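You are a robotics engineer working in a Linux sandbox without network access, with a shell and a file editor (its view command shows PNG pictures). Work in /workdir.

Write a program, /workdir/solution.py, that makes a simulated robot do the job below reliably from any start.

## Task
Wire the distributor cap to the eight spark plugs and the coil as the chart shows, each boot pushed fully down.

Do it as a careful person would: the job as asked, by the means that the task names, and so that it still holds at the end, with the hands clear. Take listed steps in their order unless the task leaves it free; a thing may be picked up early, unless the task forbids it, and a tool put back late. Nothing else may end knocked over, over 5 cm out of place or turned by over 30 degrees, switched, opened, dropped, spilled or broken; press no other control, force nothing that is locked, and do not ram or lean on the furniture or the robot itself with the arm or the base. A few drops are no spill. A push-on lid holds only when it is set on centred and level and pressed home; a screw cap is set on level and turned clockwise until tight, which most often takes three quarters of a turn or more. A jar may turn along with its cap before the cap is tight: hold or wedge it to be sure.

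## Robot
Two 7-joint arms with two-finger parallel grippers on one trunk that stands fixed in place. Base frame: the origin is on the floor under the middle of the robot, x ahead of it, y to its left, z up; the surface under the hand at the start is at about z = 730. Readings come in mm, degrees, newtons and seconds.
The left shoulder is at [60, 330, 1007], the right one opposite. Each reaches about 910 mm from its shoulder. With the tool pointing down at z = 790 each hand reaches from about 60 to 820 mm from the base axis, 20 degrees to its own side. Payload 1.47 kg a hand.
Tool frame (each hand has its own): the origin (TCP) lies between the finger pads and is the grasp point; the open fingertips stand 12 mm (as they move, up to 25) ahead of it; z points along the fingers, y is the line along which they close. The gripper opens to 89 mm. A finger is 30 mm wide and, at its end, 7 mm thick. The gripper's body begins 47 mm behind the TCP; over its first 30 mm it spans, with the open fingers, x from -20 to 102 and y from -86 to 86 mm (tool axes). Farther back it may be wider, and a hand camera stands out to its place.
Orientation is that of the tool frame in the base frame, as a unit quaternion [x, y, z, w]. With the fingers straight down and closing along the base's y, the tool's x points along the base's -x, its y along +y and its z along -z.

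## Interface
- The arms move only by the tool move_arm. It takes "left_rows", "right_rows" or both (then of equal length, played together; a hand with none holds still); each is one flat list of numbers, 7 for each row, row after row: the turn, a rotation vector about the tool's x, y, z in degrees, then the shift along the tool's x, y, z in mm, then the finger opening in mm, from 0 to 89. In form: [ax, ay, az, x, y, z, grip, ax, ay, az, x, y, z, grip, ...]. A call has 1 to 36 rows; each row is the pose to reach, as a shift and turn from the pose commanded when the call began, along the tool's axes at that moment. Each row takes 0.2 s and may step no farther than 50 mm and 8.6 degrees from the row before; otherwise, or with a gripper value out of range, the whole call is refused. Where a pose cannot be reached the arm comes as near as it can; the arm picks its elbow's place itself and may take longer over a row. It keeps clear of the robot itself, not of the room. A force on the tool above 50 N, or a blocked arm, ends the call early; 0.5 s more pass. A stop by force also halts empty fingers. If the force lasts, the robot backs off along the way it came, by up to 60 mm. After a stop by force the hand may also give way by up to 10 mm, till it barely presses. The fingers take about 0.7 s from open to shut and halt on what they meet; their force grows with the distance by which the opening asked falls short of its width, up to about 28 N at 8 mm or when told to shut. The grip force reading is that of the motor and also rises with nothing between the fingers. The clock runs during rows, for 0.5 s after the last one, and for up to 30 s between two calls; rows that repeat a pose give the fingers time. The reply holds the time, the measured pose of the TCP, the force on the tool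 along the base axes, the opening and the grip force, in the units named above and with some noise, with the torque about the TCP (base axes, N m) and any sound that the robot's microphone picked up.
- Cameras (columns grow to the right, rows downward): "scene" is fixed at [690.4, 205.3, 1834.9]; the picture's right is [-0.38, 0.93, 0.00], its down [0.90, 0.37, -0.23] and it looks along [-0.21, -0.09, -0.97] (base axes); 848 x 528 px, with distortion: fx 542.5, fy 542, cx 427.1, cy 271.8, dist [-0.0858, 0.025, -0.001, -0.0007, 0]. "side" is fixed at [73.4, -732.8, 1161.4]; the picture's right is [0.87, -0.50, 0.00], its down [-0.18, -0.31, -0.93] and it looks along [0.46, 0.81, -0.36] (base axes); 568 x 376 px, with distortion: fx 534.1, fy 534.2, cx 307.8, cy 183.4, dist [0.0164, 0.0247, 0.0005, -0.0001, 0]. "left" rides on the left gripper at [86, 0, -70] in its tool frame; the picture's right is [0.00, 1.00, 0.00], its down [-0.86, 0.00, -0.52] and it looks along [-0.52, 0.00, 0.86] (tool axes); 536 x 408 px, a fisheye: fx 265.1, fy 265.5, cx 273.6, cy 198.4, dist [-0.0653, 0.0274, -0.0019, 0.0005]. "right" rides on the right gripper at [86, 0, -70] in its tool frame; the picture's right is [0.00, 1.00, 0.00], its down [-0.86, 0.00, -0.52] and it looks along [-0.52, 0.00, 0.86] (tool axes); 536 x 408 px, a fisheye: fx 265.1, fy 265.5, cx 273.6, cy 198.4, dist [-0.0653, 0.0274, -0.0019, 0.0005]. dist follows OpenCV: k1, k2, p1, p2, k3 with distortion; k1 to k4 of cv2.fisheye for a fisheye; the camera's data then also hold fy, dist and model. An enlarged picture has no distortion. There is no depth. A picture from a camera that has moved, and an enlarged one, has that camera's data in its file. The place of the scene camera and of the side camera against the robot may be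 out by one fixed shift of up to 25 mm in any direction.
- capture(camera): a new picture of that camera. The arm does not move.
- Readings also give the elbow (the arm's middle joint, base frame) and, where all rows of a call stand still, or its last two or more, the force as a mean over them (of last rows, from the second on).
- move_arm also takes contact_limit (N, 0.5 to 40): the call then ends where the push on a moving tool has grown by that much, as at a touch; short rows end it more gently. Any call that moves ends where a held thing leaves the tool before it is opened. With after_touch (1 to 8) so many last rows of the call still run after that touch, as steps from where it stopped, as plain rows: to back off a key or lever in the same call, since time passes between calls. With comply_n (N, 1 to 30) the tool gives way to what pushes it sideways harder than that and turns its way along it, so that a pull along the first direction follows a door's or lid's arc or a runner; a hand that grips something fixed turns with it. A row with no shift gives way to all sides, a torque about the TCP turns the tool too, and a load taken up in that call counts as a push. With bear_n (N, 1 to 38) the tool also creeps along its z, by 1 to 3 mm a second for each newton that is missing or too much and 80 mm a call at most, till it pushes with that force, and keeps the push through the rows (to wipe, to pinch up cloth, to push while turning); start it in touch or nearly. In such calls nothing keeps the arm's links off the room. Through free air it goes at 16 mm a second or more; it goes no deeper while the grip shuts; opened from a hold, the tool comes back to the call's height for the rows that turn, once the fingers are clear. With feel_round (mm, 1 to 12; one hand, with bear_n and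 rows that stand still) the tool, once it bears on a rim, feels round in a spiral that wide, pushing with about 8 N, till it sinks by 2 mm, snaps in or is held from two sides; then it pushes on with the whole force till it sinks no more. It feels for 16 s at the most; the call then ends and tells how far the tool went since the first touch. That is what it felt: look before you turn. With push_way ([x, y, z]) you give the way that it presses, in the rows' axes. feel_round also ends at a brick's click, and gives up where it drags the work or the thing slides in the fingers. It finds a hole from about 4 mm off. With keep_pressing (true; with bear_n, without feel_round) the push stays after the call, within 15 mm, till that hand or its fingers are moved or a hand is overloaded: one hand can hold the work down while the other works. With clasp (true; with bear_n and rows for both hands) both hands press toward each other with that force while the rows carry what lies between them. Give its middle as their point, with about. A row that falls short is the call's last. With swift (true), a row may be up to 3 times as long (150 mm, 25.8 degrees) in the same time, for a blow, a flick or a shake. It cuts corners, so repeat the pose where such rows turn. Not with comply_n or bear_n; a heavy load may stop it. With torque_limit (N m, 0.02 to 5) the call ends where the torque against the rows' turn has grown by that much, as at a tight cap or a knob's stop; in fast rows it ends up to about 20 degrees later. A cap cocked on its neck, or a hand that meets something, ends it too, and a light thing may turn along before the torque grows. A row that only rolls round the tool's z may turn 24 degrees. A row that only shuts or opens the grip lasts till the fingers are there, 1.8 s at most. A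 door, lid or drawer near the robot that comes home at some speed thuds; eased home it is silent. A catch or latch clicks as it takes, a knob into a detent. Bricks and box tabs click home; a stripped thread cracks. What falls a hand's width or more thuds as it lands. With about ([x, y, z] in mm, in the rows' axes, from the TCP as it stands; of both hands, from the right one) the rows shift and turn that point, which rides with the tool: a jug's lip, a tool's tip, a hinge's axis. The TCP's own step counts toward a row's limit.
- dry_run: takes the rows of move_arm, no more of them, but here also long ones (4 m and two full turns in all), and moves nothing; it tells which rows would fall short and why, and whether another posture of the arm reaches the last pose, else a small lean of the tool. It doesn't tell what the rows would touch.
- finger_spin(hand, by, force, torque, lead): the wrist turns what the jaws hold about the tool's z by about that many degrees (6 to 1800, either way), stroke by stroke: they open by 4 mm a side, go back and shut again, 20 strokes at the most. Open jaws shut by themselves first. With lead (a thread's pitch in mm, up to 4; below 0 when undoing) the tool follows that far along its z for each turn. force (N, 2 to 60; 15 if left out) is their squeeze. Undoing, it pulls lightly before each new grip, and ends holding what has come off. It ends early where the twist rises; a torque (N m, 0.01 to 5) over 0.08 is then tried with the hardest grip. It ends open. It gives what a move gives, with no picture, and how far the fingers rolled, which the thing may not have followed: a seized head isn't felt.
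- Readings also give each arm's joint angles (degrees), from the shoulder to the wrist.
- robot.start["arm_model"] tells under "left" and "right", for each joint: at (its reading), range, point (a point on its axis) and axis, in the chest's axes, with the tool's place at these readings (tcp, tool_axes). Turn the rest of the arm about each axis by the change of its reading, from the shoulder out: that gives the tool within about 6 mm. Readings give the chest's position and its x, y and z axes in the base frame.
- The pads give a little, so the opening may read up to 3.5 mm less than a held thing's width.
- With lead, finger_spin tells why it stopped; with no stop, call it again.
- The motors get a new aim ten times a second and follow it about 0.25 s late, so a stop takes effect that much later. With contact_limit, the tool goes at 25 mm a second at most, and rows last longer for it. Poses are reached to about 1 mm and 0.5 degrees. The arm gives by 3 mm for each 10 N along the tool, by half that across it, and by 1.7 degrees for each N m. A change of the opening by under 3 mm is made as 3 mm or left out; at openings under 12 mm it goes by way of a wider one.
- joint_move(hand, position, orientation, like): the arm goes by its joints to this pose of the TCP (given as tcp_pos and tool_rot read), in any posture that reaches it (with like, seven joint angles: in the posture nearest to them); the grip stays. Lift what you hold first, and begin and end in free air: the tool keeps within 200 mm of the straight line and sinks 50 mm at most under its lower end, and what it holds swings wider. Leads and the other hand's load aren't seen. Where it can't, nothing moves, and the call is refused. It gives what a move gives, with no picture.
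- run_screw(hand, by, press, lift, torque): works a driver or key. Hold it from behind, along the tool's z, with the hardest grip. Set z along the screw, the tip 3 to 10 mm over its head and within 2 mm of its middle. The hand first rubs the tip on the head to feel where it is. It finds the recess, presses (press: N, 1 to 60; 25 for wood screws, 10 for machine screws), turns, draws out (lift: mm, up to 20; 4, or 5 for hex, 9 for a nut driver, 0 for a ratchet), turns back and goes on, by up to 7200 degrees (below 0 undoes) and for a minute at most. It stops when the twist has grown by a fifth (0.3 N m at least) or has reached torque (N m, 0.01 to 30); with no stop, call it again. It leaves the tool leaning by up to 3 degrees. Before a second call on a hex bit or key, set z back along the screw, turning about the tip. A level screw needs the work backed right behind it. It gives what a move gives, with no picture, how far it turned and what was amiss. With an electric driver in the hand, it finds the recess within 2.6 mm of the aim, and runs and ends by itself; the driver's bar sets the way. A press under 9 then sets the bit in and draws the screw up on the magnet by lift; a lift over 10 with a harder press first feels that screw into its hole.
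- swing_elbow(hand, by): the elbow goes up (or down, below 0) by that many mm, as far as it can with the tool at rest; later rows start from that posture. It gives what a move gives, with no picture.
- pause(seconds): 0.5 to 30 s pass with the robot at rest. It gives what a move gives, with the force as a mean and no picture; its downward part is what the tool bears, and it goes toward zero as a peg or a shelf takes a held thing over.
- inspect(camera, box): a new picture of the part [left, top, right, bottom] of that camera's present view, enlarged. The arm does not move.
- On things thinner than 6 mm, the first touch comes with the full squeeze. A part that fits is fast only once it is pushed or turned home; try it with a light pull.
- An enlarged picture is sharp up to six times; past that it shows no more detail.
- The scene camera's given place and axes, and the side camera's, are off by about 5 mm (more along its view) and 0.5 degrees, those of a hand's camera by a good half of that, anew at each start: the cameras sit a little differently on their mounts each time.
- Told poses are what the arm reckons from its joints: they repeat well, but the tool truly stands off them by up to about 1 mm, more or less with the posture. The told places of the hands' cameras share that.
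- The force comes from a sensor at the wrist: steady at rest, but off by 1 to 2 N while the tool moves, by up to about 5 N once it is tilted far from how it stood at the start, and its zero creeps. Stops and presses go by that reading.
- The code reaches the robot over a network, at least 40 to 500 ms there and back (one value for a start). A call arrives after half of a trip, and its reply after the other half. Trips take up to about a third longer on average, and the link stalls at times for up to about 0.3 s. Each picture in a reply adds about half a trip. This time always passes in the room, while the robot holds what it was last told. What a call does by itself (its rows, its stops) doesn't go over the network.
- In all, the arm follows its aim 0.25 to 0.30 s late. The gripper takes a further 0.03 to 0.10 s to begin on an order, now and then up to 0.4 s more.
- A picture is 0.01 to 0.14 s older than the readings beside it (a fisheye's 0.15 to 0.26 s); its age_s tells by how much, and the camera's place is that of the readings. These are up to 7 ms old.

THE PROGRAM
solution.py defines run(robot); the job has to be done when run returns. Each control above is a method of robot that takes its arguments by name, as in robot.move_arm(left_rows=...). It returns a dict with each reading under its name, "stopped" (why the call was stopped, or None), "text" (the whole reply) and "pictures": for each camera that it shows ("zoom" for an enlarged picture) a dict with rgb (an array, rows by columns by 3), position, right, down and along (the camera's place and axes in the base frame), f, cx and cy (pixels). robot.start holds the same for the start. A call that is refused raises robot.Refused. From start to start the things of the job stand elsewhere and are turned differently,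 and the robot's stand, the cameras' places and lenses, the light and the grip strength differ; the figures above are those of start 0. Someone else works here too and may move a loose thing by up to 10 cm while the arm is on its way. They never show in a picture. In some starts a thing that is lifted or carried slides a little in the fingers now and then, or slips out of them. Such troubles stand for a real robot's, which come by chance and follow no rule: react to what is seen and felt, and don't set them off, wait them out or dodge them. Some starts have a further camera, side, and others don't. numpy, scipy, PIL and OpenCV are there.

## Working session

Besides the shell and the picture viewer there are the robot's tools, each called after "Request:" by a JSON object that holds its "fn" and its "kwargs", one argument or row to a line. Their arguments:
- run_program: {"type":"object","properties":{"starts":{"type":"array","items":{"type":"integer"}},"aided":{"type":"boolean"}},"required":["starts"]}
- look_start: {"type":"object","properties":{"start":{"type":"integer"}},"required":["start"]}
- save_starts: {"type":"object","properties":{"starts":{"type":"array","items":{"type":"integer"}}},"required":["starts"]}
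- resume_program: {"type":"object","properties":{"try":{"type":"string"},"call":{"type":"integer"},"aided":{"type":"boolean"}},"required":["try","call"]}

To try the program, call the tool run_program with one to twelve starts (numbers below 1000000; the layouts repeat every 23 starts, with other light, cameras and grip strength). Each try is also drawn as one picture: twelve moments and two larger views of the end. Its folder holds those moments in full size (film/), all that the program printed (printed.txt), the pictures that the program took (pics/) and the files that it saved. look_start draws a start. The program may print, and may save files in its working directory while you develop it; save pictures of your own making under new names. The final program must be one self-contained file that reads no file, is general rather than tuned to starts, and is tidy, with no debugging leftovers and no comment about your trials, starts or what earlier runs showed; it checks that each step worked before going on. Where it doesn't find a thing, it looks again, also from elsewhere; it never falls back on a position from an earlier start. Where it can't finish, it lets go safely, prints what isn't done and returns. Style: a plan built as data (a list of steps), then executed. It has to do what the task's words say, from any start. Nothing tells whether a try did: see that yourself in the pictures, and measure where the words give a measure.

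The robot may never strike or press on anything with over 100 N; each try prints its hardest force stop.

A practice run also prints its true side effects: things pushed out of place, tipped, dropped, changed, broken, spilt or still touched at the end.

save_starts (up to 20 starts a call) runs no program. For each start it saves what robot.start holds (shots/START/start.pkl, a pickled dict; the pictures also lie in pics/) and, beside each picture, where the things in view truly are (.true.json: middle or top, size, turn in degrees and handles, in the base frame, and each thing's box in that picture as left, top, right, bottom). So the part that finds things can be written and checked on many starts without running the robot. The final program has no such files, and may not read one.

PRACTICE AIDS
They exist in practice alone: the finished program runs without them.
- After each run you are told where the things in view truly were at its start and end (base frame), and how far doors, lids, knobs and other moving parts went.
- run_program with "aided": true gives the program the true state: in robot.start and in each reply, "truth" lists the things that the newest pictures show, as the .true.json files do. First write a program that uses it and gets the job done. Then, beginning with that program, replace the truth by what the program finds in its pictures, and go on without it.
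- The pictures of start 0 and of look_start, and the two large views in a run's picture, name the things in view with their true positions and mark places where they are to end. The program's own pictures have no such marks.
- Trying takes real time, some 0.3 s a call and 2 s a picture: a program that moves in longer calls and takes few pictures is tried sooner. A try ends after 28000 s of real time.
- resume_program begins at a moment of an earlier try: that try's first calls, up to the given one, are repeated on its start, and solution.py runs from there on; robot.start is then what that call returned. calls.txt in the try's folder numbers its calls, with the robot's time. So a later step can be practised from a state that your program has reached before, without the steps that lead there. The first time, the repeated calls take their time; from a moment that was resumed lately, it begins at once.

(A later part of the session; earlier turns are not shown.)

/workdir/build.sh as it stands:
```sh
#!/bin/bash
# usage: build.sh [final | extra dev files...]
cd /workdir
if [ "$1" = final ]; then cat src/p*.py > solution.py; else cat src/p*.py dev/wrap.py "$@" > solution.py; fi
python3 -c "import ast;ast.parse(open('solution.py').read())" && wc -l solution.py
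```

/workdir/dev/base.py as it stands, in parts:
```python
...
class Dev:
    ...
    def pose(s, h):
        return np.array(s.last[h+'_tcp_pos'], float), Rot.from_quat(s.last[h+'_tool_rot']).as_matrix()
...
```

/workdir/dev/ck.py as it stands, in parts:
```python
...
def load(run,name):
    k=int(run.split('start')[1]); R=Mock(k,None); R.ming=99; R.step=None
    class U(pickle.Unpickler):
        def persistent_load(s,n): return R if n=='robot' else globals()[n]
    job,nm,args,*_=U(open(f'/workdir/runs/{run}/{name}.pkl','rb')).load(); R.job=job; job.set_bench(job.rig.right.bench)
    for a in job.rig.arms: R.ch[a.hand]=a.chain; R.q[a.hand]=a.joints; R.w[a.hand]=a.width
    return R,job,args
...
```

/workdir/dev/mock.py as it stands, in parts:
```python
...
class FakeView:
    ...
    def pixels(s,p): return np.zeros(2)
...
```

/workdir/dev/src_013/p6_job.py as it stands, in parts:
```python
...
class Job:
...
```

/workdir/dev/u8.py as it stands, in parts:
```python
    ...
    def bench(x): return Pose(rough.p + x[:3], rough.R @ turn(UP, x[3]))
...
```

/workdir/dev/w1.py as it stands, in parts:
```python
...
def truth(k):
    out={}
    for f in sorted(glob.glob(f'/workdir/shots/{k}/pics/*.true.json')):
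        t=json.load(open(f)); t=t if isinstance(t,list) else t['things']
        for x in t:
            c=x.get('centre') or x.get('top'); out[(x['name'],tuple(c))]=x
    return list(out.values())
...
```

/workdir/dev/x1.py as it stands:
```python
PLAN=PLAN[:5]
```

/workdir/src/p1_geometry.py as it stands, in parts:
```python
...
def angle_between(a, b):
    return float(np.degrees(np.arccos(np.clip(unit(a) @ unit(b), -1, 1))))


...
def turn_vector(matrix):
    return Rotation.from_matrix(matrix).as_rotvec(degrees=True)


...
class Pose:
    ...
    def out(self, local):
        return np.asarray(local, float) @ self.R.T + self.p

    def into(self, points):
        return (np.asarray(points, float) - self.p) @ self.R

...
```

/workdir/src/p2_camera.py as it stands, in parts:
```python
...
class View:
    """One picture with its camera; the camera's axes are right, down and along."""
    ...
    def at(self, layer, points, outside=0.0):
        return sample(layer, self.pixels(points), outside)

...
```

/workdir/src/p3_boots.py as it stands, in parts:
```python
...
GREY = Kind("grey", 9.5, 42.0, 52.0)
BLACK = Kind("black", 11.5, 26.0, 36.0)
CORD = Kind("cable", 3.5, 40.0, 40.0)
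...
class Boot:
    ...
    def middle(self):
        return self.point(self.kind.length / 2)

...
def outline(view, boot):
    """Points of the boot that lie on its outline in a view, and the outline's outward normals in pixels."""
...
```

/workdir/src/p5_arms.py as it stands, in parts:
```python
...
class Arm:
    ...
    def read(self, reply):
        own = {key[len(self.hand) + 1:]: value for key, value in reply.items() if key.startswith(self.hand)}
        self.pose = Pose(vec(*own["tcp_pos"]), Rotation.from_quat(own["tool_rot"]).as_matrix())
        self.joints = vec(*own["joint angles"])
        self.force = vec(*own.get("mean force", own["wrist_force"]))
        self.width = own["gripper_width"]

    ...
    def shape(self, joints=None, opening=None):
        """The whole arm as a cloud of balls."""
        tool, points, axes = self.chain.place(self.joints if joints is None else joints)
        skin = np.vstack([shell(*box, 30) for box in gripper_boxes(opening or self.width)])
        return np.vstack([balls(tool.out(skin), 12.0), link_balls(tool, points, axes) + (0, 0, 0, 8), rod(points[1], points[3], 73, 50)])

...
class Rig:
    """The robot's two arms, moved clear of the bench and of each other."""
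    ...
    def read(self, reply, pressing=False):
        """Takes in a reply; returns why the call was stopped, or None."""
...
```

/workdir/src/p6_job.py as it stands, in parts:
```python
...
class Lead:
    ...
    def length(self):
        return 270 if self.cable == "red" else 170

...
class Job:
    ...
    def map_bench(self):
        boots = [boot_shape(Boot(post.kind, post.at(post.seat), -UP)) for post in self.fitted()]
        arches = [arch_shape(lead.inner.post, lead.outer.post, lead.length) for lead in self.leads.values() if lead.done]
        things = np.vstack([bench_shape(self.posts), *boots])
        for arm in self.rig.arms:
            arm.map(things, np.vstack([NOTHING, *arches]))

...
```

```bash
cd /workdir; cp dev/wrap.py dev/src_013/wrap_old.py; cat > dev/wrap.py <<'E'

# ================= DEV WRAPPER (not part of the final program)
import pickle, time, traceback, sys, os, io
np.set_printoptions(precision=2, suppress=True, linewidth=200)
class D: step=None; truth=None; rig=None; job=None; n=0; t0=time.time(); now=0; f=None; calls=0; hook=None
def log(*a):
    if D.f is None: D.f=open('log.txt','w')
    print('%6.1f r%5d c%4d'%(D.now,time.time()-D.t0,D.calls),*a,file=D.f,flush=True)
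def _bgr(v): return np.clip(v.rgb[:,:,::-1],0,255).astype(np.uint8).copy()
def _draw(v,boots,cols):
    im=_bgr(v)
    for b,col in zip(boots,cols):
        try: u=v.pixels(outline(v,b)[0])
        except Exception: continue
        for a in np.clip(u,-99,9999): cv2.circle(im,(int(a[0]+.5),int(a[1]+.5)),1,col,-1)
    cs=cv2.findContours(v.hidden.astype(np.uint8),cv2.RETR_EXTERNAL,cv2.CHAIN_APPROX_NONE)[0]; cv2.drawContours(im,cs,-1,(255,120,0),1)
    return im
def _pack(v): return dict(rgb=v.raw,gains=v.gains,p=v.pose.p,R=v.pose.R,focal=v.focal,centre=v.centre,hidden=np.packbits(v.hidden>0),info=v.info)
def _bt(b): return None if b is None else (b.kind.colour,b.mouth,b.axis,b.score)
def _fmt(b):
    c=b.into(D.rig.left.bench)
    return '%s mid %s ax %s s %.2f'%(b.kind.colour,c.middle.round(1),c.axis,b.score)
def _save(name,views,boots,cols):
    ims=[_draw(v,boots,cols) for v in views]; h=max(i.shape[0] for i in ims)
    cv2.imwrite('%s.jpg'%name,np.hstack([cv2.copyMakeBorder(i,0,h-i.shape[0],0,0,0) for i in ims]))
def _who(): return [f.name for f in traceback.extract_stack() if f.name not in('look','view','g','_who','views_of','<listcomp>')][-1]
_look=Rig.look
def look(self,arm,target,radius,aspect=1.0):
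    v=_look(self,arm,target,radius,aspect); D.n+=1
    v.gains=arm.gains; v.raw=np.clip(v.rgb/arm.gains+.5,0,255).astype(np.uint8); v.n=D.n; who=_who()
    v.info=dict(n=D.n,hand=arm.hand,who=who,t=D.now,target=target,arms={a.hand:dict(p=a.pose.p,R=a.pose.R,w=a.width,held=_bt(a.held),bench=(a.bench.p,a.bench.R)) for a in self.arms})
    pickle.dump(_pack(v),open('v%03d.pkl'%D.n,'wb'))
    held=[a.held.out(a.pose) for a in self.arms if a.held]
    _save('v%03d_%s'%(D.n,who),[v],held,[(0,255,255)]*2); log('look',D.n,who,arm.hand); return v
Rig.look=look
_find=find_boots
def find_boots(views,kind,cable,places,*a,**k):
    r=_find(views,kind,cable,places,*a,**k)
    for b in r: log('  found',_fmt(b))
    _save('f%03d_find'%views[-1].n,views,r,[(0,255,255)]*99); return r
_fit=fit_boot
def fit_boot(views,guess,*a,**k):
    r=_fit(views,guess,*a,**k); log('  fit',[v.n for v in views],_fmt(r),'moved',(r.mouth-guess.mouth).round(1),'%.1f'%angle_between(r.axis,guess.axis))
    pickle.dump(([v.n for v in views],_bt(guess),_bt(r)),open('fit%03d.pkl'%views[-1].n,'wb'))
    _save('f%03d_fit'%views[-1].n,views,[guess,r],[(255,0,255),(0,255,255)]); return r
_neck=neck_shift
def neck_shift(*a): r=_neck(*a); log('  neck_shift',r); return r
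class Proxy:
    def __init__(s,r): s._r=r; s.start=r.start; s.Refused=r.Refused
    def __getattr__(s,name):
        f=getattr(s._r,name)
        def call(**k):
            if D.hook: D.hook(name,k)
            try: r=f(**k)
            except s.Refused as e: log('REFUSED',name,e); raise
            D.calls+=1; D.now=r.get('time',D.now); D.truth=r.get('truth')
            if D.rig and name=='inspect' and D.truth:
                T=D.truth if isinstance(D.truth,list) else D.truth.get('things',[])
                for a in D.rig.arms:
                    if a.held:
                        c=[a.pose.into(t['centre']) for t in T if 'boot' in t.get('name','') and length(a.pose.into(t['centre']))<50]
                        if c: log('    TRUTH held',a.hand,'mid',a.held.middle,'true',*c)
            if name in('move_arm','joint_move'):
                hands=[h for h in('left','right') if h+'_rows' in k or k.get('hand')==h]
                log(' ',name,*['%s p%s q%s F%s w%.1f'%(h[0],np.round(r[h+'_tcp_pos']).astype(int),np.round(r[h+'_joint angles']).astype(int),np.round(r[h+'_wrist_force']).astype(int),r[h+'_gripper_width']) for h in hands],'n%d'%(len(k.get(hands[0]+'_rows',[]))//7),r['stopped'] and r['stopped'][:90] or '',*[l for l in r['text'].splitlines() if l.startswith('heard')])
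            return r
        return call
_KINDS=dict(GREY=GREY,BLACK=BLACK,CORD=CORD)
class _P(pickle.Pickler):
    def persistent_id(s,o):
        if isinstance(o,Proxy): return 'robot'
        for n,k in _KINDS.items():
            if o is k: return n
        if isinstance(o,type) and globals().get(o.__name__) is o and o.__module__==Pose.__module__: return o.__name__
class _U(pickle.Unpickler):
    def persistent_load(s,n): return D.robot if n=='robot' else globals()[n]
def checkpoint(job,name,args):
    for a in job.rig.arms: a.lens.rgb=a.lens.hidden=None
    keep=[a.things for a in job.rig.arms]
    for a in job.rig.arms: a.things=None
    with open('ck%04d_%s.pkl'%(D.calls,name),'wb') as f: _P(f).dump((job,name,args,D.calls,D.n,D.step))
    for a,t in zip(job.rig.arms,keep): a.things=t
def restore(robot,data):
    D.robot=robot; job,name,args,D.calls,D.n,D.step=_U(io.BytesIO(data)).load(); D.job=job; D.rig=job.rig; job.map_bench(); return job,name,args
def _nm(a): return [x.hand if isinstance(x,Arm) else x.name if isinstance(x,Post) else x.post.name if isinstance(x,End) else x for x in a if isinstance(x,(Arm,Post,str,End))]
def _trace(cls,name):
    f=getattr(cls,name)
    def g(self,*a,**k):
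        if name=='wire':
            if a[1] in self.leads and self.leads[a[1]].done: return f(self,*a,**k)
            D.step=a
        log('>',name,*_nm(a))
        if name in('wire','pick','catch','fit_inner','fit'): checkpoint(self,name,a)
        if name=='leave': log('RESULT',a[0].post.name,a[0].home,(a[0].arm.bench.into(a[0].held.out(a[0].arm.pose).mouth)-a[0].post.at(a[0].post.seat)).round(1))
        try: r=f(self,*a,**k)
        except Trouble as e: log('TROUBLE in',name,e); raise
        if name in('push','enter'): e=a[0]; log('<',name,r,'home',e.home,'off',(e.arm.bench.into(e.held.out(e.arm.pose).mouth)-e.post.at(e.post.seat)).round(1))
        if name=='watch': log('< watch',_fmt(r[0]),r[1])
        if name=='centre': log('< centre',r)
        if name=='best_grasp' and r: log('< best',_fmt(r.boot),'cost %.1f'%r.cost)
        if name=='calibrate': A=getattr(self.rig,a[0]); log('< cal',A.bench.p,turn_vector(A.bench.R),A.mount_error.p,turn_vector(A.mount_error.R))
        return r
    g.__name__=name; setattr(cls,name,g); return g
_init=Job.__init__
def init(self,robot): _init(self,robot); D.job=self; D.rig=self.rig
Job.__init__=init
_skip={'attempt','varied','fitted','map_bench','next_step','catching_routes','lead_between','boot_grasps','cable_grasps','give_up'}
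_new={f:_trace(Job,n) for n,f in list(vars(Job).items()) if callable(f) and n not in _skip and not n.startswith('_')}
PLAN=[(_new.get(s[0],s[0]),*s[1:]) for s in PLAN]
def snap(name):
    r=D.rig.robot; c=r.capture(camera='scene')['pictures']['scene']; v=View(c); u=v.pixels(D.rig.left.bench.out((20,0,100))); 
    box=[int(max(0,u[0]-130)),int(max(0,u[1]-100)),int(min(v.size[0],u[0]+130)),int(min(v.size[1],u[1]+100))]
    cv2.imwrite(name+'.jpg',r.inspect(camera='scene',box=box)['pictures']['zoom']['rgb'][:,:,::-1])
_run=run
def run(robot):
    try: _run(Proxy(robot))
    except Exception: log(traceback.format_exc()); print(traceback.format_exc()[-600:])
    snap('z_end')
    log('END')
E
echo "PLAN=PLAN[:6]+PLAN[-1:]" > dev/x1.py; ./build.sh dev/x1.py
```

```text
1847 solution.py
```

Request:
{"fn": "run_program", "kwargs": {
  "starts": [1,2,5,14,15,16,17,18,19,20,21,22],
  "aided": true
}}

```text
start 1: the program ran to its end; ended at 442 s after 226 calls; force stops 0; side effects: none; picture: runs/014_start1/film.png
truly, at the start (base frame, mm): red plug lead middle [563.0, 257.0, 735.0]; long grey boot middle [404.0, 265.0, 739.0], turned -93.0 degrees; short black boot middle [713.0, 249.0, 741.0], turned -93.0 degrees; red plug lead middle [506.0, -186.0, 735.0]; long grey boot middle [349.0, -160.0, 740.0], turned -101.0 degrees; short black boot middle [655.0, -194.0, 741.0], turned -88.0 degrees; red plug lead middle [631.0, 314.0, 735.0]; long grey boot middle [475.0, 284.0, 739.0], turned -79.0 degrees; short black boot middle [778.0, 342.0, 741.0], turned -79.0 degrees; red plug lead middle [490.0, -182.0, 742.0]; long grey boot middle [357.0, -119.0, 741.0], turned -138.0 degrees; short black boot middle [631.0, -159.0, 742.0], turned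 -68.0 degrees; red plug lead middle [566.0, 355.0, 735.0]; long grey boot middle [407.0, 358.0, 739.0], turned -91.0 degrees; short black boot middle [716.0, 352.0, 741.0], turned -91.0 degrees; red plug lead middle [552.0, -282.0, 735.0]
truly, at the end (base frame, mm): red plug lead middle [563.0, 257.0, 735.0]; long grey boot middle [404.0, 265.0, 739.0], turned -93.0 degrees; short black boot middle [713.0, 249.0, 741.0], turned -93.0 degrees; red plug lead middle [506.0, -186.0, 735.0]; long grey boot middle [349.0, -160.0, 740.0], turned -101.0 degrees; short black boot middle [655.0, -194.0, 741.0], turned -88.0 degrees; red plug lead middle [631.0, 314.0, 735.0]; long grey boot middle [475.0, 284.0, 739.0], turned -79.0 degrees; short black boot middle [778.0, 342.0, 741.0], turned -79.0 degrees; red plug lead middle [490.0, -182.0, 742.0]; long grey boot middle [357.0, -119.0, 741.0], turned -138.0 degrees; short black boot middle [631.0, -159.0, 742.0], turned -68.0 degrees; red plug lead middle [566.0, 355.0, 735.0]; long grey boot middle [407.0, 358.0, 739.0], turned -91.0 degrees; short black boot middle [716.0, 352.0, 742.0], turned -91.0 degrees; red plug lead middle [552.0, -281.0, 735.0]
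catch: the hanging boot does not show clearly
Not done: centre to coil, tower 5 to plug 5, tower 4 to plug 4, tower 7 to plug 7, tower 8 to plug 8, tower 1 to plug 1, tower 2 to plug 2

start 2: the program ran to its end; ended at 370 s after 200 calls; force stops 0; side effects: none; picture: runs/014_start2/film.png
truly, at the start (base frame, mm): red plug lead middle [564.0, 188.0, 770.0]; long grey boot middle [422.0, 166.0, 784.0], turned -104.0 degrees; short black boot middle [663.0, 286.0, 743.0], turned -36.0 degrees; red plug lead middle [613.0, -273.0, 746.0]; long grey boot middle [466.0, -220.0, 739.0], turned 68.0 degrees; short black boot middle [759.0, -279.0, 743.0], turned 84.0 degrees; red plug lead middle [473.0, 160.0, 785.0]; long grey boot middle [328.0, 184.0, 752.0], turned -122.0 degrees; short black boot middle [613.0, 157.0, 750.0], turned -74.0 degrees; red plug lead middle [540.0, -229.0, 735.0]; long grey boot middle [386.0, -256.0, 739.0], turned -88.0 degrees; short black boot middle [676.0, -168.0, 741.0], turned -58.0 degrees; red plug lead middle [461.0, 283.0, 735.0]; long grey boot middle [307.0, 242.0, 739.0], turned -75.0 degrees; short black boot middle [606.0, 322.0, 741.0], turned -75.0 degrees; red plug lead middle [507.0, -306.0, 736.0]
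truly, at the end (base frame, mm): red plug lead middle [524.0, 213.0, 753.0]; long grey boot middle [388.0, 143.0, 787.0], turned 122.0 degrees; short black boot middle [662.0, 265.0, 743.0], turned 110.0 degrees; red plug lead middle [613.0, -273.0, 746.0]; long grey boot middle [466.0, -220.0, 739.0], turned 68.0 degrees; short black boot middle [759.0, -279.0, 743.0], turned 84.0 degrees; red plug lead middle [480.0, 79.0, 905.0]; long grey boot middle [447.0, 130.0, 819.0], turned 157.0 degrees; short black boot middle [510.0, 39.0, 830.0], turned -163.0 degrees; red plug lead middle [540.0, -229.0, 735.0]; long grey boot middle [386.0, -256.0, 739.0], turned -88.0 degrees; short black boot middle [676.0, -168.0, 741.0], turned -58.0 degrees; red plug lead middle [461.0, 283.0, 735.0]; long grey boot middle [307.0, 242.0, 739.0], turned -75.0 degrees; short black boot middle [606.0, 322.0, 741.0], turned -75.0 degrees; red plug lead middle [507.0, -305.0, 736.0]
Not done: centre to coil, tower 5 to plug 5, tower 4 to plug 4, tower 7 to plug 7, tower 8 to plug 8, tower 1 to plug 1, tower 2 to plug 2

start 5: the program ran to its end; ended at 350 s after 204 calls; force stops 0; side effects: none; picture: runs/014_start5/film.png
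truly, at the start (base frame, mm): red plug lead middle [540.0, 365.0, 735.0]; long grey boot middle [383.0, 343.0, 739.0], turned -82.0 degrees; short black boot middle [689.0, 385.0, 741.0], turned -82.0 degrees; red plug lead middle [593.0, -33.0, 735.0]; long grey boot middle [435.0, -21.0, 739.0], turned -94.0 degrees; short black boot middle [743.0, -45.0, 741.0], turned -94.0 degrees; red plug lead middle [482.0, 416.0, 735.0]; long grey boot middle [324.0, 408.0, 739.0], turned -87.0 degrees; short black boot middle [633.0, 424.0, 741.0], turned -87.0 degrees; red plug lead middle [612.0, -111.0, 735.0]; long grey boot middle [455.0, -89.0, 739.0], turned -96.0 degrees; short black boot middle [758.0, -146.0, 741.0], turned -108.0 degrees; red plug lead middle [568.0, 510.0, 735.0]; long grey boot middle [410.0, 493.0, 739.0], turned -84.0 degrees; short black boot middle [717.0, 527.0, 741.0], turned -84.0 degrees; red plug lead middle [567.0, -138.0, 735.0]
truly, at the end (base frame, mm): red plug lead middle [540.0, 365.0, 735.0]; long grey boot middle [383.0, 343.0, 739.0], turned -82.0 degrees; short black boot middle [689.0, 385.0, 741.0], turned -82.0 degrees; red plug lead middle [593.0, -33.0, 735.0]; long grey boot middle [435.0, -21.0, 739.0], turned -94.0 degrees; short black boot middle [743.0, -45.0, 741.0], turned -94.0 degrees; red plug lead middle [482.0, 416.0, 735.0]; long grey boot middle [324.0, 408.0, 739.0], turned -87.0 degrees; short black boot middle [633.0, 424.0, 741.0], turned -87.0 degrees; red plug lead middle [612.0, -111.0, 735.0]; long grey boot middle [455.0, -89.0, 739.0], turned -96.0 degrees; short black boot middle [758.0, -146.0, 741.0], turned -108.0 degrees; red plug lead middle [568.0, 510.0, 735.0]; long grey boot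 middle [410.0, 493.0, 739.0], turned -85.0 degrees; short black boot middle [717.0, 526.0, 742.0], turned -84.0 degrees; red plug lead middle [567.0, -137.0, 735.0]
Not done: centre to coil, tower 5 to plug 5, tower 4 to plug 4, tower 7 to plug 7, tower 8 to plug 8, tower 1 to plug 1, tower 2 to plug 2

start 14: the program ran to its end; ended at 378 s after 216 calls; force stops 0; side effects: none; picture: runs/014_start14/film.png
truly, at the start (base frame, mm): red plug lead middle [490.0, 170.0, 735.0]; long grey boot middle [332.0, 160.0, 739.0], turned -86.0 degrees; short black boot middle [640.0, 180.0, 741.0], turned -86.0 degrees; red plug lead middle [516.0, -207.0, 735.0]; long grey boot middle [357.0, -206.0, 739.0], turned -90.0 degrees; short black boot middle [666.0, -208.0, 741.0], turned -90.0 degrees; red plug lead middle [478.0, 253.0, 735.0]; long grey boot middle [319.0, 256.0, 739.0], turned -91.0 degrees; short black boot middle [628.0, 250.0, 741.0], turned -91.0 degrees; red plug lead middle [487.0, -269.0, 735.0]; long grey boot middle [329.0, -274.0, 739.0], turned -88.0 degrees; short black boot middle [638.0, -264.0, 741.0], turned -88.0 degrees; red plug lead middle [462.0, 294.0, 735.0]; long grey boot middle [303.0, 292.0, 739.0], turned -90.0 degrees; short black boot middle [612.0, 295.0, 741.0], turned -90.0 degrees; red plug lead middle [581.0, -376.0, 735.0]
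truly, at the end (base frame, mm): red plug lead middle [490.0, 170.0, 735.0]; long grey boot middle [332.0, 160.0, 739.0], turned -86.0 degrees; short black boot middle [640.0, 180.0, 741.0], turned -86.0 degrees; red plug lead middle [516.0, -207.0, 735.0]; long grey boot middle [357.0, -206.0, 739.0], turned -90.0 degrees; short black boot middle [666.0, -208.0, 741.0], turned -90.0 degrees; red plug lead middle [478.0, 253.0, 735.0]; long grey boot middle [319.0, 256.0, 739.0], turned -91.0 degrees; short black boot middle [628.0, 250.0, 741.0], turned -91.0 degrees; red plug lead middle [487.0, -269.0, 735.0]; long grey boot middle [329.0, -274.0, 739.0], turned -88.0 degrees; short black boot middle [638.0, -264.0, 741.0], turned -88.0 degrees; red plug lead middle [462.0, 292.0, 735.0]; long grey boot middle [303.0, 292.0, 739.0], turned -90.0 degrees; short black boot middle [612.0, 294.0, 742.0], turned -88.0 degrees; red plug lead middle [581.0, -375.0, 735.0]
Not done: centre to coil, tower 5 to plug 5, tower 4 to plug 4, tower 7 to plug 7, tower 8 to plug 8, tower 1 to plug 1, tower 2 to plug 2

start 15: the program ran to its end; ended at 364 s after 203 calls; force stops 0; side effects: none; picture: runs/014_start15/film.png
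truly, at the start (base frame, mm): red plug lead middle [630.0, 216.0, 736.0]; long grey boot middle [474.0, 196.0, 740.0], turned -76.0 degrees; short black boot middle [778.0, 201.0, 741.0], turned -103.0 degrees; red plug lead middle [504.0, -192.0, 735.0]; long grey boot middle [346.0, -179.0, 739.0], turned -95.0 degrees; short black boot middle [654.0, -205.0, 741.0], turned -95.0 degrees; red plug lead middle [513.0, 207.0, 735.0]; long grey boot middle [361.0, 252.0, 739.0], turned -105.0 degrees; short black boot middle [659.0, 169.0, 741.0], turned -101.0 degrees; red plug lead middle [560.0, -297.0, 735.0]; long grey boot middle [404.0, -271.0, 739.0], turned -99.0 degrees; short black boot middle [709.0, -322.0, 741.0], turned -100.0 degrees; red plug lead middle [668.0, 331.0, 735.0]; long grey boot middle [510.0, 319.0, 739.0], turned -86.0 degrees; short black boot middle [818.0, 343.0, 741.0], turned -86.0 degrees; red plug lead middle [541.0, -399.0, 735.0]
truly, at the end (base frame, mm): red plug lead middle [630.0, 216.0, 736.0]; long grey boot middle [474.0, 196.0, 740.0], turned -76.0 degrees; short black boot middle [778.0, 201.0, 741.0], turned -103.0 degrees; red plug lead middle [504.0, -192.0, 735.0]; long grey boot middle [346.0, -179.0, 739.0], turned -95.0 degrees; short black boot middle [654.0, -205.0, 741.0], turned -95.0 degrees; red plug lead middle [513.0, 207.0, 735.0]; long grey boot middle [361.0, 252.0, 739.0], turned -105.0 degrees; short black boot middle [659.0, 169.0, 741.0], turned -101.0 degrees; red plug lead middle [560.0, -297.0, 735.0]; long grey boot middle [404.0, -271.0, 740.0], turned -99.0 degrees; short black boot middle [709.0, -322.0, 742.0], turned -99.0 degrees; red plug lead middle [668.0, 331.0, 735.0];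 long grey boot middle [509.0, 320.0, 740.0], turned -86.0 degrees; short black boot middle [818.0, 342.0, 742.0], turned -86.0 degrees; red plug lead middle [541.0, -399.0, 735.0]
Not done: centre to coil, tower 5 to plug 5, tower 4 to plug 4, tower 7 to plug 7, tower 8 to plug 8, tower 1 to plug 1, tower 2 to plug 2

start 16: the program ran to its end; ended at 288 s after 194 calls; force stops 0; side effects: none; picture: runs/014_start16/film.png
truly, at the start (base frame, mm): red plug lead middle [590.0, 198.0, 735.0]; long grey boot middle [433.0, 214.0, 739.0], turned -96.0 degrees; short black boot middle [740.0, 182.0, 741.0], turned -96.0 degrees; red plug lead middle [520.0, -196.0, 735.0]; long grey boot middle [362.0, -197.0, 739.0], turned -90.0 degrees; short black boot middle [671.0, -194.0, 741.0], turned -90.0 degrees; red plug lead middle [672.0, 326.0, 738.0]; long grey boot middle [525.0, 267.0, 740.0], turned 113.0 degrees; short black boot middle [815.0, 373.0, 743.0], turned 102.0 degrees; red plug lead middle [532.0, -267.0, 735.0]; long grey boot middle [374.0, -247.0, 739.0], turned -97.0 degrees; short black boot middle [681.0, -286.0, 741.0], turned -97.0 degrees; red plug lead middle [652.0, 288.0, 735.0]; long grey boot middle [501.0, 337.0, 739.0], turned -106.0 degrees; short black boot middle [796.0, 243.0, 741.0], turned -104.0 degrees; red plug lead middle [476.0, -307.0, 735.0]
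truly, at the end (base frame, mm): red plug lead middle [590.0, 198.0, 735.0]; long grey boot middle [433.0, 214.0, 739.0], turned -96.0 degrees; short black boot middle [740.0, 182.0, 741.0], turned -96.0 degrees; red plug lead middle [520.0, -196.0, 735.0]; long grey boot middle [362.0, -197.0, 739.0], turned -90.0 degrees; short black boot middle [671.0, -194.0, 741.0], turned -90.0 degrees; red plug lead middle [672.0, 326.0, 738.0]; long grey boot middle [525.0, 267.0, 740.0], turned 113.0 degrees; short black boot middle [815.0, 372.0, 743.0], turned 103.0 degrees; red plug lead middle [532.0, -266.0, 735.0]; long grey boot middle [374.0, -247.0, 740.0], turned -97.0 degrees; short black boot middle [681.0, -286.0, 742.0], turned -97.0 degrees; red plug lead middle [652.0, 287.0, 735.0]; long grey boot middle [501.0, 336.0, 740.0], turned -108.0 degrees; short black boot middle [795.0, 242.0, 742.0], turned -106.0 degrees; red plug lead middle [544.0, -58.0, 906.0]
Not done: centre to coil, tower 5 to plug 5, tower 4 to plug 4, tower 7 to plug 7, tower 8 to plug 8, tower 1 to plug 1, tower 2 to plug 2

start 17: the program ran to its end; ended at 330 s after 194 calls; force stops 0; side effects: none; picture: runs/014_start17/film.png
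truly, at the start (base frame, mm): red plug lead middle [605.0, 298.0, 735.0]; long grey boot middle [449.0, 328.0, 739.0], turned -101.0 degrees; short black boot middle [753.0, 271.0, 741.0], turned -101.0 degrees; red plug lead middle [526.0, -102.0, 735.0]; long grey boot middle [374.0, -55.0, 739.0], turned -107.0 degrees; short black boot middle [669.0, -147.0, 741.0], turned -107.0 degrees; red plug lead middle [667.0, 365.0, 735.0]; long grey boot middle [515.0, 411.0, 739.0], turned -107.0 degrees; short black boot middle [811.0, 321.0, 741.0], turned -107.0 degrees; red plug lead middle [521.0, -159.0, 735.0]; long grey boot middle [368.0, -115.0, 739.0], turned -106.0 degrees; short black boot middle [665.0, -201.0, 741.0], turned -106.0 degrees; red plug lead middle [630.0, 422.0, 735.0]; long grey boot middle [479.0, 473.0, 739.0], turned -109.0 degrees; short black boot middle [772.0, 373.0, 741.0], turned -109.0 degrees; red plug lead middle [534.0, -223.0, 735.0]
truly, at the end (base frame, mm): red plug lead middle [605.0, 298.0, 735.0]; long grey boot middle [449.0, 328.0, 739.0], turned -101.0 degrees; short black boot middle [753.0, 271.0, 741.0], turned -101.0 degrees; red plug lead middle [526.0, -102.0, 735.0]; long grey boot middle [374.0, -55.0, 739.0], turned -107.0 degrees; short black boot middle [669.0, -147.0, 741.0], turned -107.0 degrees; red plug lead middle [667.0, 364.0, 735.0]; long grey boot middle [515.0, 411.0, 740.0], turned -107.0 degrees; short black boot middle [811.0, 321.0, 742.0], turned -107.0 degrees; red plug lead middle [554.0, 42.0, 906.0]; long grey boot middle [536.0, -8.0, 819.0], turned -16.0 degrees; short black boot middle [566.0, 84.0, 829.0], turned -20.0 degrees; red plug lead middle [562.0, 170.0, 905.0];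 long grey boot middle [550.0, 227.0, 819.0], turned 164.0 degrees; short black boot middle [575.0, 120.0, 829.0], turned 152.0 degrees; red plug lead middle [534.0, -223.0, 735.0]
Not done: centre to coil, tower 5 to plug 5, tower 4 to plug 4, tower 7 to plug 7, tower 8 to plug 8, tower 1 to plug 1, tower 2 to plug 2

start 18: the program ran to its end; ended at 356 s after 195 calls; force stops 0; side effects: none; picture: runs/014_start18/film.png
truly, at the start (base frame, mm): red plug lead middle [622.0, 255.0, 735.0]; long grey boot middle [469.0, 298.0, 739.0], turned -106.0 degrees; short black boot middle [766.0, 214.0, 741.0], turned -106.0 degrees; red plug lead middle [536.0, -125.0, 735.0]; long grey boot middle [379.0, -100.0, 739.0], turned -99.0 degrees; short black boot middle [684.0, -150.0, 741.0], turned -99.0 degrees; red plug lead middle [555.0, 343.0, 735.0]; long grey boot middle [397.0, 360.0, 739.0], turned -96.0 degrees; short black boot middle [705.0, 327.0, 741.0], turned -96.0 degrees; red plug lead middle [513.0, -203.0, 735.0]; long grey boot middle [357.0, -177.0, 739.0], turned -100.0 degrees; short black boot middle [661.0, -228.0, 741.0], turned -100.0 degrees; red plug lead middle [592.0, 392.0, 735.0]; long grey boot middle [434.0, 409.0, 739.0], turned -96.0 degrees; short black boot middle [741.0, 375.0, 741.0], turned -96.0 degrees; red plug lead middle [529.0, -260.0, 735.0]
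truly, at the end (base frame, mm): red plug lead middle [621.0, 255.0, 735.0]; long grey boot middle [468.0, 297.0, 739.0], turned -105.0 degrees; short black boot middle [766.0, 213.0, 742.0], turned -106.0 degrees; red plug lead middle [536.0, -125.0, 735.0]; long grey boot middle [379.0, -100.0, 739.0], turned -99.0 degrees; short black boot middle [684.0, -150.0, 741.0], turned -99.0 degrees; red plug lead middle [540.0, 129.0, 905.0]; long grey boot middle [520.0, 184.0, 819.0], turned 174.0 degrees; short black boot middle [561.0, 83.0, 829.0], turned 160.0 degrees; red plug lead middle [513.0, -203.0, 735.0]; long grey boot middle [356.0, -177.0, 739.0], turned -100.0 degrees; short black boot middle [661.0, -228.0, 742.0], turned -100.0 degrees; red plug lead middle [592.0, 392.0, 735.0]; long grey boot middle [434.0, 409.0, 739.0], turned -96.0 degrees; short black boot middle [741.0, 375.0, 741.0], turned -96.0 degrees; red plug lead middle [552.0, 2.0, 906.0]
Not done: centre to coil, tower 5 to plug 5, tower 4 to plug 4, tower 7 to plug 7, tower 8 to plug 8, tower 1 to plug 1, tower 2 to plug 2

start 19: the program ran to its end; ended at 320 s after 210 calls; force stops 0; side effects: none; picture: runs/014_start19/film.png
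truly, at the start (base frame, mm): red plug lead middle [509.0, 249.0, 735.0]; long grey boot middle [356.0, 209.0, 739.0], turned -75.0 degrees; short black boot middle [655.0, 287.0, 741.0], turned -75.0 degrees; red plug lead middle [641.0, -140.0, 735.0]; long grey boot middle [483.0, -159.0, 739.0], turned -83.0 degrees; short black boot middle [790.0, -121.0, 741.0], turned -83.0 degrees; red plug lead middle [470.0, 303.0, 735.0]; long grey boot middle [320.0, 250.0, 739.0], turned -71.0 degrees; short black boot middle [612.0, 352.0, 741.0], turned -71.0 degrees; red plug lead middle [598.0, -192.0, 735.0]; long grey boot middle [445.0, -235.0, 739.0], turned -74.0 degrees; short black boot middle [742.0, -151.0, 741.0], turned -74.0 degrees; red plug lead middle [548.0, 386.0, 735.0]; long grey boot middle [400.0, 330.0, 739.0], turned -63.0 degrees; short black boot middle [695.0, 415.0, 741.0], turned -83.0 degrees; red plug lead middle [742.0, -261.0, 735.0]
truly, at the end (base frame, mm): red plug lead middle [509.0, 249.0, 735.0]; long grey boot middle [356.0, 209.0, 739.0], turned -75.0 degrees; short black boot middle [655.0, 287.0, 741.0], turned -75.0 degrees; red plug lead middle [641.0, -140.0, 735.0]; long grey boot middle [483.0, -159.0, 739.0], turned -83.0 degrees; short black boot middle [790.0, -121.0, 741.0], turned -83.0 degrees; red plug lead middle [470.0, 303.0, 735.0]; long grey boot middle [320.0, 250.0, 739.0], turned -71.0 degrees; short black boot middle [612.0, 352.0, 741.0], turned -71.0 degrees; red plug lead middle [598.0, -192.0, 735.0]; long grey boot middle [445.0, -235.0, 739.0], turned -74.0 degrees; short black boot middle [742.0, -151.0, 741.0], turned -74.0 degrees; red plug lead middle [548.0, 383.0, 735.0]; long grey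 boot middle [399.0, 330.0, 740.0], turned -67.0 degrees; short black boot middle [695.0, 415.0, 742.0], turned -83.0 degrees; red plug lead middle [741.0, -262.0, 735.0]
Not done: centre to coil, tower 5 to plug 5, tower 4 to plug 4, tower 7 to plug 7, tower 8 to plug 8, tower 1 to plug 1, tower 2 to plug 2

start 20: the program ran to its end; ended at 320 s after 193 calls; force stops 0; side effects: none; picture: runs/014_start20/film.png
truly, at the start (base frame, mm): red plug lead middle [559.0, 246.0, 735.0]; long grey boot middle [402.0, 273.0, 739.0], turned -100.0 degrees; short black boot middle [707.0, 220.0, 741.0], turned -100.0 degrees; red plug lead middle [494.0, -162.0, 735.0]; long grey boot middle [344.0, -117.0, 739.0], turned -115.0 degrees; short black boot middle [643.0, -179.0, 741.0], turned -93.0 degrees; red plug lead middle [565.0, 321.0, 735.0]; long grey boot middle [406.0, 329.0, 739.0], turned -93.0 degrees; short black boot middle [715.0, 313.0, 741.0], turned -93.0 degrees; red plug lead middle [472.0, -196.0, 735.0]; long grey boot middle [313.0, -192.0, 739.0], turned -91.0 degrees; short black boot middle [622.0, -200.0, 741.0], turned -93.0 degrees; red plug lead middle [652.0, 380.0, 735.0]; long grey boot middle [493.0, 381.0, 739.0], turned -90.0 degrees; short black boot middle [802.0, 379.0, 741.0], turned -90.0 degrees; red plug lead middle [568.0, -233.0, 735.0]
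truly, at the end (base frame, mm): red plug lead middle [559.0, 246.0, 735.0]; long grey boot middle [402.0, 273.0, 739.0], turned -100.0 degrees; short black boot middle [707.0, 220.0, 741.0], turned -100.0 degrees; red plug lead middle [494.0, -162.0, 735.0]; long grey boot middle [344.0, -117.0, 739.0], turned -115.0 degrees; short black boot middle [643.0, -179.0, 741.0], turned -93.0 degrees; red plug lead middle [565.0, 321.0, 735.0]; long grey boot middle [406.0, 329.0, 739.0], turned -93.0 degrees; short black boot middle [715.0, 313.0, 741.0], turned -93.0 degrees; red plug lead middle [472.0, -196.0, 735.0]; long grey boot middle [313.0, -192.0, 739.0], turned -91.0 degrees; short black boot middle [622.0, -200.0, 741.0], turned -93.0 degrees; red plug lead middle [652.0, 380.0, 735.0]; long grey boot middle [493.0, 381.0, 739.0], turned -91.0 degrees; short black boot middle [802.0, 379.0, 742.0], turned -90.0 degrees; red plug lead middle [567.0, -230.0, 735.0]
Not done: centre to coil, tower 5 to plug 5, tower 4 to plug 4, tower 7 to plug 7, tower 8 to plug 8, tower 1 to plug 1, tower 2 to plug 2

start 21: the program ran to its end; ended at 287 s after 194 calls; force stops 0; side effects: none; picture: runs/014_start21/film.png
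truly, at the start (base frame, mm): red plug lead middle [494.0, 241.0, 735.0]; long grey boot middle [336.0, 234.0, 739.0], turned -87.0 degrees; short black boot middle [645.0, 248.0, 741.0], turned -87.0 degrees; red plug lead middle [626.0, -165.0, 735.0]; long grey boot middle [467.0, -172.0, 739.0], turned -87.0 degrees; short black boot middle [776.0, -159.0, 741.0], turned -87.0 degrees; red plug lead middle [484.0, 294.0, 735.0]; long grey boot middle [326.0, 283.0, 739.0], turned -86.0 degrees; short black boot middle [634.0, 304.0, 741.0], turned -86.0 degrees; red plug lead middle [532.0, -216.0, 735.0]; long grey boot middle [376.0, -243.0, 739.0], turned -81.0 degrees; short black boot middle [680.0, -192.0, 741.0], turned -81.0 degrees; red plug lead middle [501.0, 365.0, 735.0]; long grey boot middle [344.0, 339.0, 739.0], turned -81.0 degrees; short black boot middle [649.0, 389.0, 741.0], turned -81.0 degrees; red plug lead middle [632.0, -293.0, 735.0]
truly, at the end (base frame, mm): red plug lead middle [494.0, 241.0, 735.0]; long grey boot middle [336.0, 234.0, 739.0], turned -87.0 degrees; short black boot middle [645.0, 248.0, 741.0], turned -87.0 degrees; red plug lead middle [626.0, -165.0, 735.0]; long grey boot middle [467.0, -172.0, 739.0], turned -87.0 degrees; short black boot middle [776.0, -159.0, 741.0], turned -87.0 degrees; red plug lead middle [484.0, 294.0, 735.0]; long grey boot middle [326.0, 283.0, 739.0], turned -86.0 degrees; short black boot middle [634.0, 304.0, 741.0], turned -86.0 degrees; red plug lead middle [532.0, -216.0, 735.0]; long grey boot middle [376.0, -243.0, 739.0], turned -81.0 degrees; short black boot middle [680.0, -192.0, 741.0], turned -81.0 degrees; red plug lead middle [501.0, 364.0, 735.0]; long grey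 boot middle [344.0, 339.0, 739.0], turned -81.0 degrees; short black boot middle [649.0, 389.0, 742.0], turned -81.0 degrees; red plug lead middle [632.0, -291.0, 735.0]
Not done: centre to coil, tower 5 to plug 5, tower 4 to plug 4, tower 7 to plug 7, tower 8 to plug 8, tower 1 to plug 1, tower 2 to plug 2

start 22: the program ran to its end; ended at 322 s after 212 calls; force stops 0; side effects: none; picture: runs/014_start22/film.png
truly, at the start (base frame, mm): red plug lead middle [533.0, 256.0, 735.0]; long grey boot middle [375.0, 242.0, 739.0], turned -85.0 degrees; short black boot middle [683.0, 269.0, 741.0], turned -85.0 degrees; red plug lead middle [577.0, -139.0, 735.0]; long grey boot middle [419.0, -148.0, 739.0], turned -87.0 degrees; short black boot middle [727.0, -131.0, 741.0], turned -87.0 degrees; red plug lead middle [579.0, 324.0, 735.0]; long grey boot middle [423.0, 295.0, 739.0], turned -79.0 degrees; short black boot middle [727.0, 352.0, 741.0], turned -79.0 degrees; red plug lead middle [666.0, -203.0, 735.0]; long grey boot middle [507.0, -196.0, 739.0], turned -93.0 degrees; short black boot middle [816.0, -210.0, 741.0], turned -93.0 degrees; red plug lead middle [582.0, 438.0, 735.0]; long grey boot middle [442.0, 364.0, 739.0], turned -62.0 degrees; short black boot middle [713.0, 512.0, 741.0], turned -59.0 degrees; red plug lead middle [682.0, -257.0, 735.0]
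truly, at the end (base frame, mm): red plug lead middle [533.0, 256.0, 735.0]; long grey boot middle [375.0, 242.0, 739.0], turned -85.0 degrees; short black boot middle [683.0, 269.0, 741.0], turned -85.0 degrees; red plug lead middle [577.0, -139.0, 735.0]; long grey boot middle [419.0, -148.0, 739.0], turned -87.0 degrees; short black boot middle [727.0, -131.0, 741.0], turned -87.0 degrees; red plug lead middle [579.0, 324.0, 735.0]; long grey boot middle [423.0, 295.0, 739.0], turned -79.0 degrees; short black boot middle [727.0, 352.0, 741.0], turned -79.0 degrees; red plug lead middle [666.0, -203.0, 735.0]; long grey boot middle [507.0, -196.0, 739.0], turned -93.0 degrees; short black boot middle [816.0, -210.0, 741.0], turned -93.0 degrees; red plug lead middle [582.0, 438.0, 735.0]; long grey boot middle [442.0, 364.0, 739.0], turned -62.0 degrees; short black boot middle [713.0, 512.0, 741.0], turned -59.0 degrees; red plug lead middle [682.0, -256.0, 735.0]
Not done: centre to coil, tower 5 to plug 5, tower 4 to plug 4, tower 7 to plug 7, tower 8 to plug 8, tower 1 to plug 1, tower 2 to plug 2
```

```bash
cd /workdir; cat > dev/res.py <<'E'
import sys,glob,re
for d in sorted(glob.glob(f'/workdir/runs/{sys.argv[1]}_*')):
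    L=open(d+'/log.txt').read().splitlines(); out=[]
    for l in L:
        m=re.search(r'RESULT (\w+) ?(\d?) (\w+) \[(.*?)\]',l)
        if m: z=float(m[4].split()[-1]); out.append('%s%s%s%+.0f'%(m[1][0],m[2],'' if m[3]=='True' else '!',z))
    n=lambda k:sum(k in l for l in L)
    extra={k:n(k) for k in('> settle','> regrip','> lay_down','> undo_catch','> pull_off','> take_cable','REFUSED','thud','TROUBLE') if n(k)}
    print(d.split('_')[-1],re.findall(r'r *(\d+)',L[-1])[:1],len(out),' '.join(out),extra or '')
E
python3 dev/res.py 014; grep -h "< watch" runs/014_*/log.txt | cut -c1-120 | awk '{print $(NF-1),$NF}' | tr '\n' ';'; echo; grep -h "neck_shift" runs/014_*/log.txt | awk '{print $NF}' | tr '\n' ' '; echo; grep -n -A40 "> catch" runs/014_start1/log.txt | grep -v move_arm | cut -c1-170 | head -70
```

```text
start1 ['1083'] 4 t6+0 p6+0 t3+0 p3+1 {'> settle': 1, 'TROUBLE': 1}
start14 ['903'] 4 t6+3 p6+2 t3+2 p3+3 {'> settle': 1, '> regrip': 1}
start15 ['880'] 4 t6+1 p6+7 t3+1 p3+1 {'> regrip': 1}
start16 ['728'] 4 t6-0 p6+4 t3+1 p3+2 
start17 ['754'] 4 t6+2 p6+1 t3+1 p3+2 
start18 ['789'] 4 t6+1 p6+1 t3+0 p3+1 
start19 ['801'] 4 t6+0 p6+1 t3+1 p3+1 {'> settle': 1}
start2 ['888'] 4 t6-1 p6+1 t3+1 p3+1 
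start20 ['753'] 4 t6+1 p6+1 t3+1 p3+1 
start21 ['714'] 4 t6+0 p6+2 t3-0 p3+2 
start22 ['776'] 4 t6+1 p6+1 t3+3 p3+2 {'> regrip': 2}
start5 ['836'] 4 t6+1 p6+0 t3+1 p3+1 {'> regrip': 1}
0.80 True;0.05 False;0.11 False;0.82 True;0.59 False;0.82 True;0.72 True;0.76 True;0.78 True;0.80 True;0.79 True;0.78 True;0.88 True;0.89 True;0.85 True;0.80 False;0.81 True;0.79 True;0.81 True;0.76 True;0.87 True;0.86 True;0.78 True;0.74 True;0.83 True;0.82 True;0.91 True;0.91 True;
0.0 0.0 0.0 0.0 0.0 0.0 0.0 0.0 0.0 0.0 0.0 0.0 0.0 0.0 0.0 -5.5 0.0 0.0 0.0 0.0 0.0 0.0 0.0 0.0 0.0 0.0 0.0 0.0 0.0 0.0 0.0 0.0 0.0 0.0 0.0 0.0 0.0 0.0 0.0 0.0 0.0 0.0 0.0 0.0 0.0 0.0 0.0 0.0 0.0 0.0 0.0 0.0 0.0 0.0 0.0 0.0 0.0 0.0 0.0 0.0 0.0 0.0 0.0 0.0 0.0 0.0 0.0 0.0 0.0 0.0 0.0 0.0 0.0 0.0 0.0 0.0 0.0 
87:  87.6 r  140 c  48 > catch plug 6 tower 6
88-  87.6 r  140 c  48 > park left
89-  87.6 r  140 c  48 > choose_way tower 6
90-  87.6 r  141 c  48 > choose_way plug 6
91-  87.6 r  142 c  48 > hang plug 6 tower 6
94-  97.8 r  175 c  50 > watch tower 6
96- 104.2 r  198 c  52 look 21 watch left
97- 111.0 r  213 c  53   joint_move l p[ 287  -15 1103] q[  37  -28   29  127  -21   65 -106] F[ 0 -1  0] w88.9 n0 
98- 111.0 r  215 c  54 look 22 watch left
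99- 111.0 r  215 c  54   found black mid [-111.3  -68.1  235.9] ax [-0.01 -0.06 -1.  ] s 0.89
100- 111.0 r  215 c  54   fit [21, 22] black mid [-109.7  -66.9  240.1] ax [ 0.1  -0.03 -0.99] s 0.83 moved [3.7 1.5 4.3] 6.9
102- 113.0 r  221 c  56 look 23 watch left
104- 116.0 r  228 c  58 look 24 watch left
105- 116.0 r  230 c  59 look 25 watch left
106- 116.0 r  230 c  59   fit [23, 24] black mid [-108.9  -67.1  239.7] ax [ 0.02 -0.03 -1.  ] s 0.80 moved [-0.7 -0.1 -0.5] 4.9
107- 116.0 r  230 c  59   fit [24] black mid [-106.6  -68.4  237.9] ax [ 0.02 -0.04 -1.  ] s 0.86 moved [ 2.2 -1.7 -1.8] 0.9
108- 116.0 r  230 c  59   fit [25] black mid [-106.5  -68.4  237.7] ax [ 0.01 -0.04 -1.  ] s 0.87 moved [ 2.2 -1.7 -2. ] 0.9
109- 116.0 r  230 c  59 < watch black mid [-108.9  -67.1  239.7] ax [ 0.02 -0.03 -1.  ] s 0.80 True
113- 122.3 r  242 c  62 > check_grip tower 6
114- 122.3 r  244 c  63 look 26 check_grip left
115- 122.3 r  244 c  63   neck_shift 0.0
116- 122.3 r  244 c  63 > fit_inner
117- 122.3 r  244 c  63 > carry
119- 125.7 r  257 c  64 > carry
121- 128.5 r  268 c  65 > fit tower 6
122- 128.5 r  268 c  65 > check_grip tower 6
123- 128.5 r  269 c  66 look 27 check_grip left
124- 128.5 r  269 c  66   neck_shift 0.0
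126- 130.3 r  273 c  67 > enter tower 6
--
239: 228.5 r  487 c 128 > catch plug 3 tower 3
240- 228.5 r  487 c 128 > park right
241- 228.5 r  487 c 128 > choose_way tower 3
242- 228.5 r  488 c 128 > choose_way plug 3
243- 228.5 r  490 c 128 > hang plug 3 tower 3
245- 237.6 r  516 c 130   joint_move l p[ 396  170 1189] q[ 70 -40 -42 113   5  81 -62] F[0 0 0] w13.3 n0 
246- 237.6 r  516 c 130 > watch tower 3
247- 242.0 r  530 c 131   joint_move r p[ 305   -5 1101] q[-13 -67  46 137  52  65 163] F[ 0  1 -1] w26.1 n0 
249- 243.4 r  537 c 133 look 34 watch right
250- 250.0 r  555 c 134   joint_move r p[ 291   62 1100] q[ 34 -15  37 115 -27  71 -94] F[ 0  0 -1] w88.9 n0 
251- 250.0 r  557 c 135 look 35 watch right
252- 250.0 r  558 c 135   found black mid [-83.8   5.6 231.3] ax [-0.82 -0.49 -0.29] s 0.70
253- 250.0 r  558 c 135   found black mid [-73.8  12.5 213. ] ax [-0.29 -0.1  -0.95] s 0.60
254- 250.0 r  558 c 135   found black mid [-54.7  30.6 213.5] ax [ 0.13  0.5  -0.86] s 0.36
255- 250.0 r  558 c 135   fit [34, 35] black mid [-87.6   3.9 229.2] ax [-0.74 -0.49 -0.45] s 0.39 moved [-2.5 -1.6 -5. ] 10.2
257- 264.0 r  590 c 137   joint_move r p[ 367  130 1022] q[-96 -67 126  26  -3 126  45] F[2 0 0] w88.9 n0 
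258- 264.0 r  592 c 138 look 36 watch right
260- 275.0 r  620 c 140 look 37 watch right
261- 275.0 r  621 c 141 look 38 watch right
262- 275.0 r  621 c 141   fit [36, 37] black mid [-86.1   5.1 228.6] ax [-0.82 -0.28 -0.5 ] s 0.05 moved [ 0.4  5.1 -1.5] 13.5
263- 275.0 r  621 c 141   fit [37] black mid [-86.2   5.1 228.5] ax [-0.84 -0.27 -0.48] s 0.07 moved [-0.4  0.2  0.3] 1.9
264- 275.0 r  621 c 141   fit [38] black mid [-86.6   5.  228.4] ax [-0.83 -0.26 -0.49] s 0.06 moved [-0.7  0.2  0. ] 1.7
265- 275.0 r  621 c 141 < watch black mid [-86.1   5.1 228.6] ax [-0.82 -0.28 -0.5 ] s 0.05 False
266- 275.0 r  621 c 141 > park right
269- 290.1 r  655 c 144   joint_move r p[ 400 -430 1080] q[ 20 -28 -28 122 -13  84  -4] F[0 0 0] w88.9 n0 
270- 290.1 r  655 c 144 > settle left
273- 304.0 r  687 c 147 > watch tower 3
275- 313.7 r  709 c 149   joint_move r p[ 150  105 1152] q[ 48 -16  41 107 -25  79 -84] F[ 0  0 -1] w88.9 n0 
276- 315.4 r  713 c 150   joint_move r p[ 357   42 1108] q[  37  -12   20  110  -13   68 -118] F[ 0  0 -1] w88.9 n0 
277- 315.4 r  714 c 151 look 39 watch right
--
296: 329.5 r  757 c 159 > catch plug 3 tower 3
297- 329.5 r  757 c 159 > park right
298- 334.5 r  769 c 160   joint_move r p[ 400 -430 1080] q[ 20 -28 -28 121 -13  84  -4] F[0 0 0] w88.9 n0 
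299- 334.5 r  769 c 160 > choose_way tower 3
300- 334.5 r  770 c 160 > choose_way plug 3
301- 334.5 r  771 c 160 > hang plug 3 tower 3
303- 338.4 r  781 c 161 > watch tower 3
304- 342.9 r  793 c 162   joint_move r p[ 308   36 1102] q[-16 -64  52 132  53  63 166] F[ 0  0 -1] w88.9 n0 
305- 342.9 r  795 c 163 look 44 watch right
```

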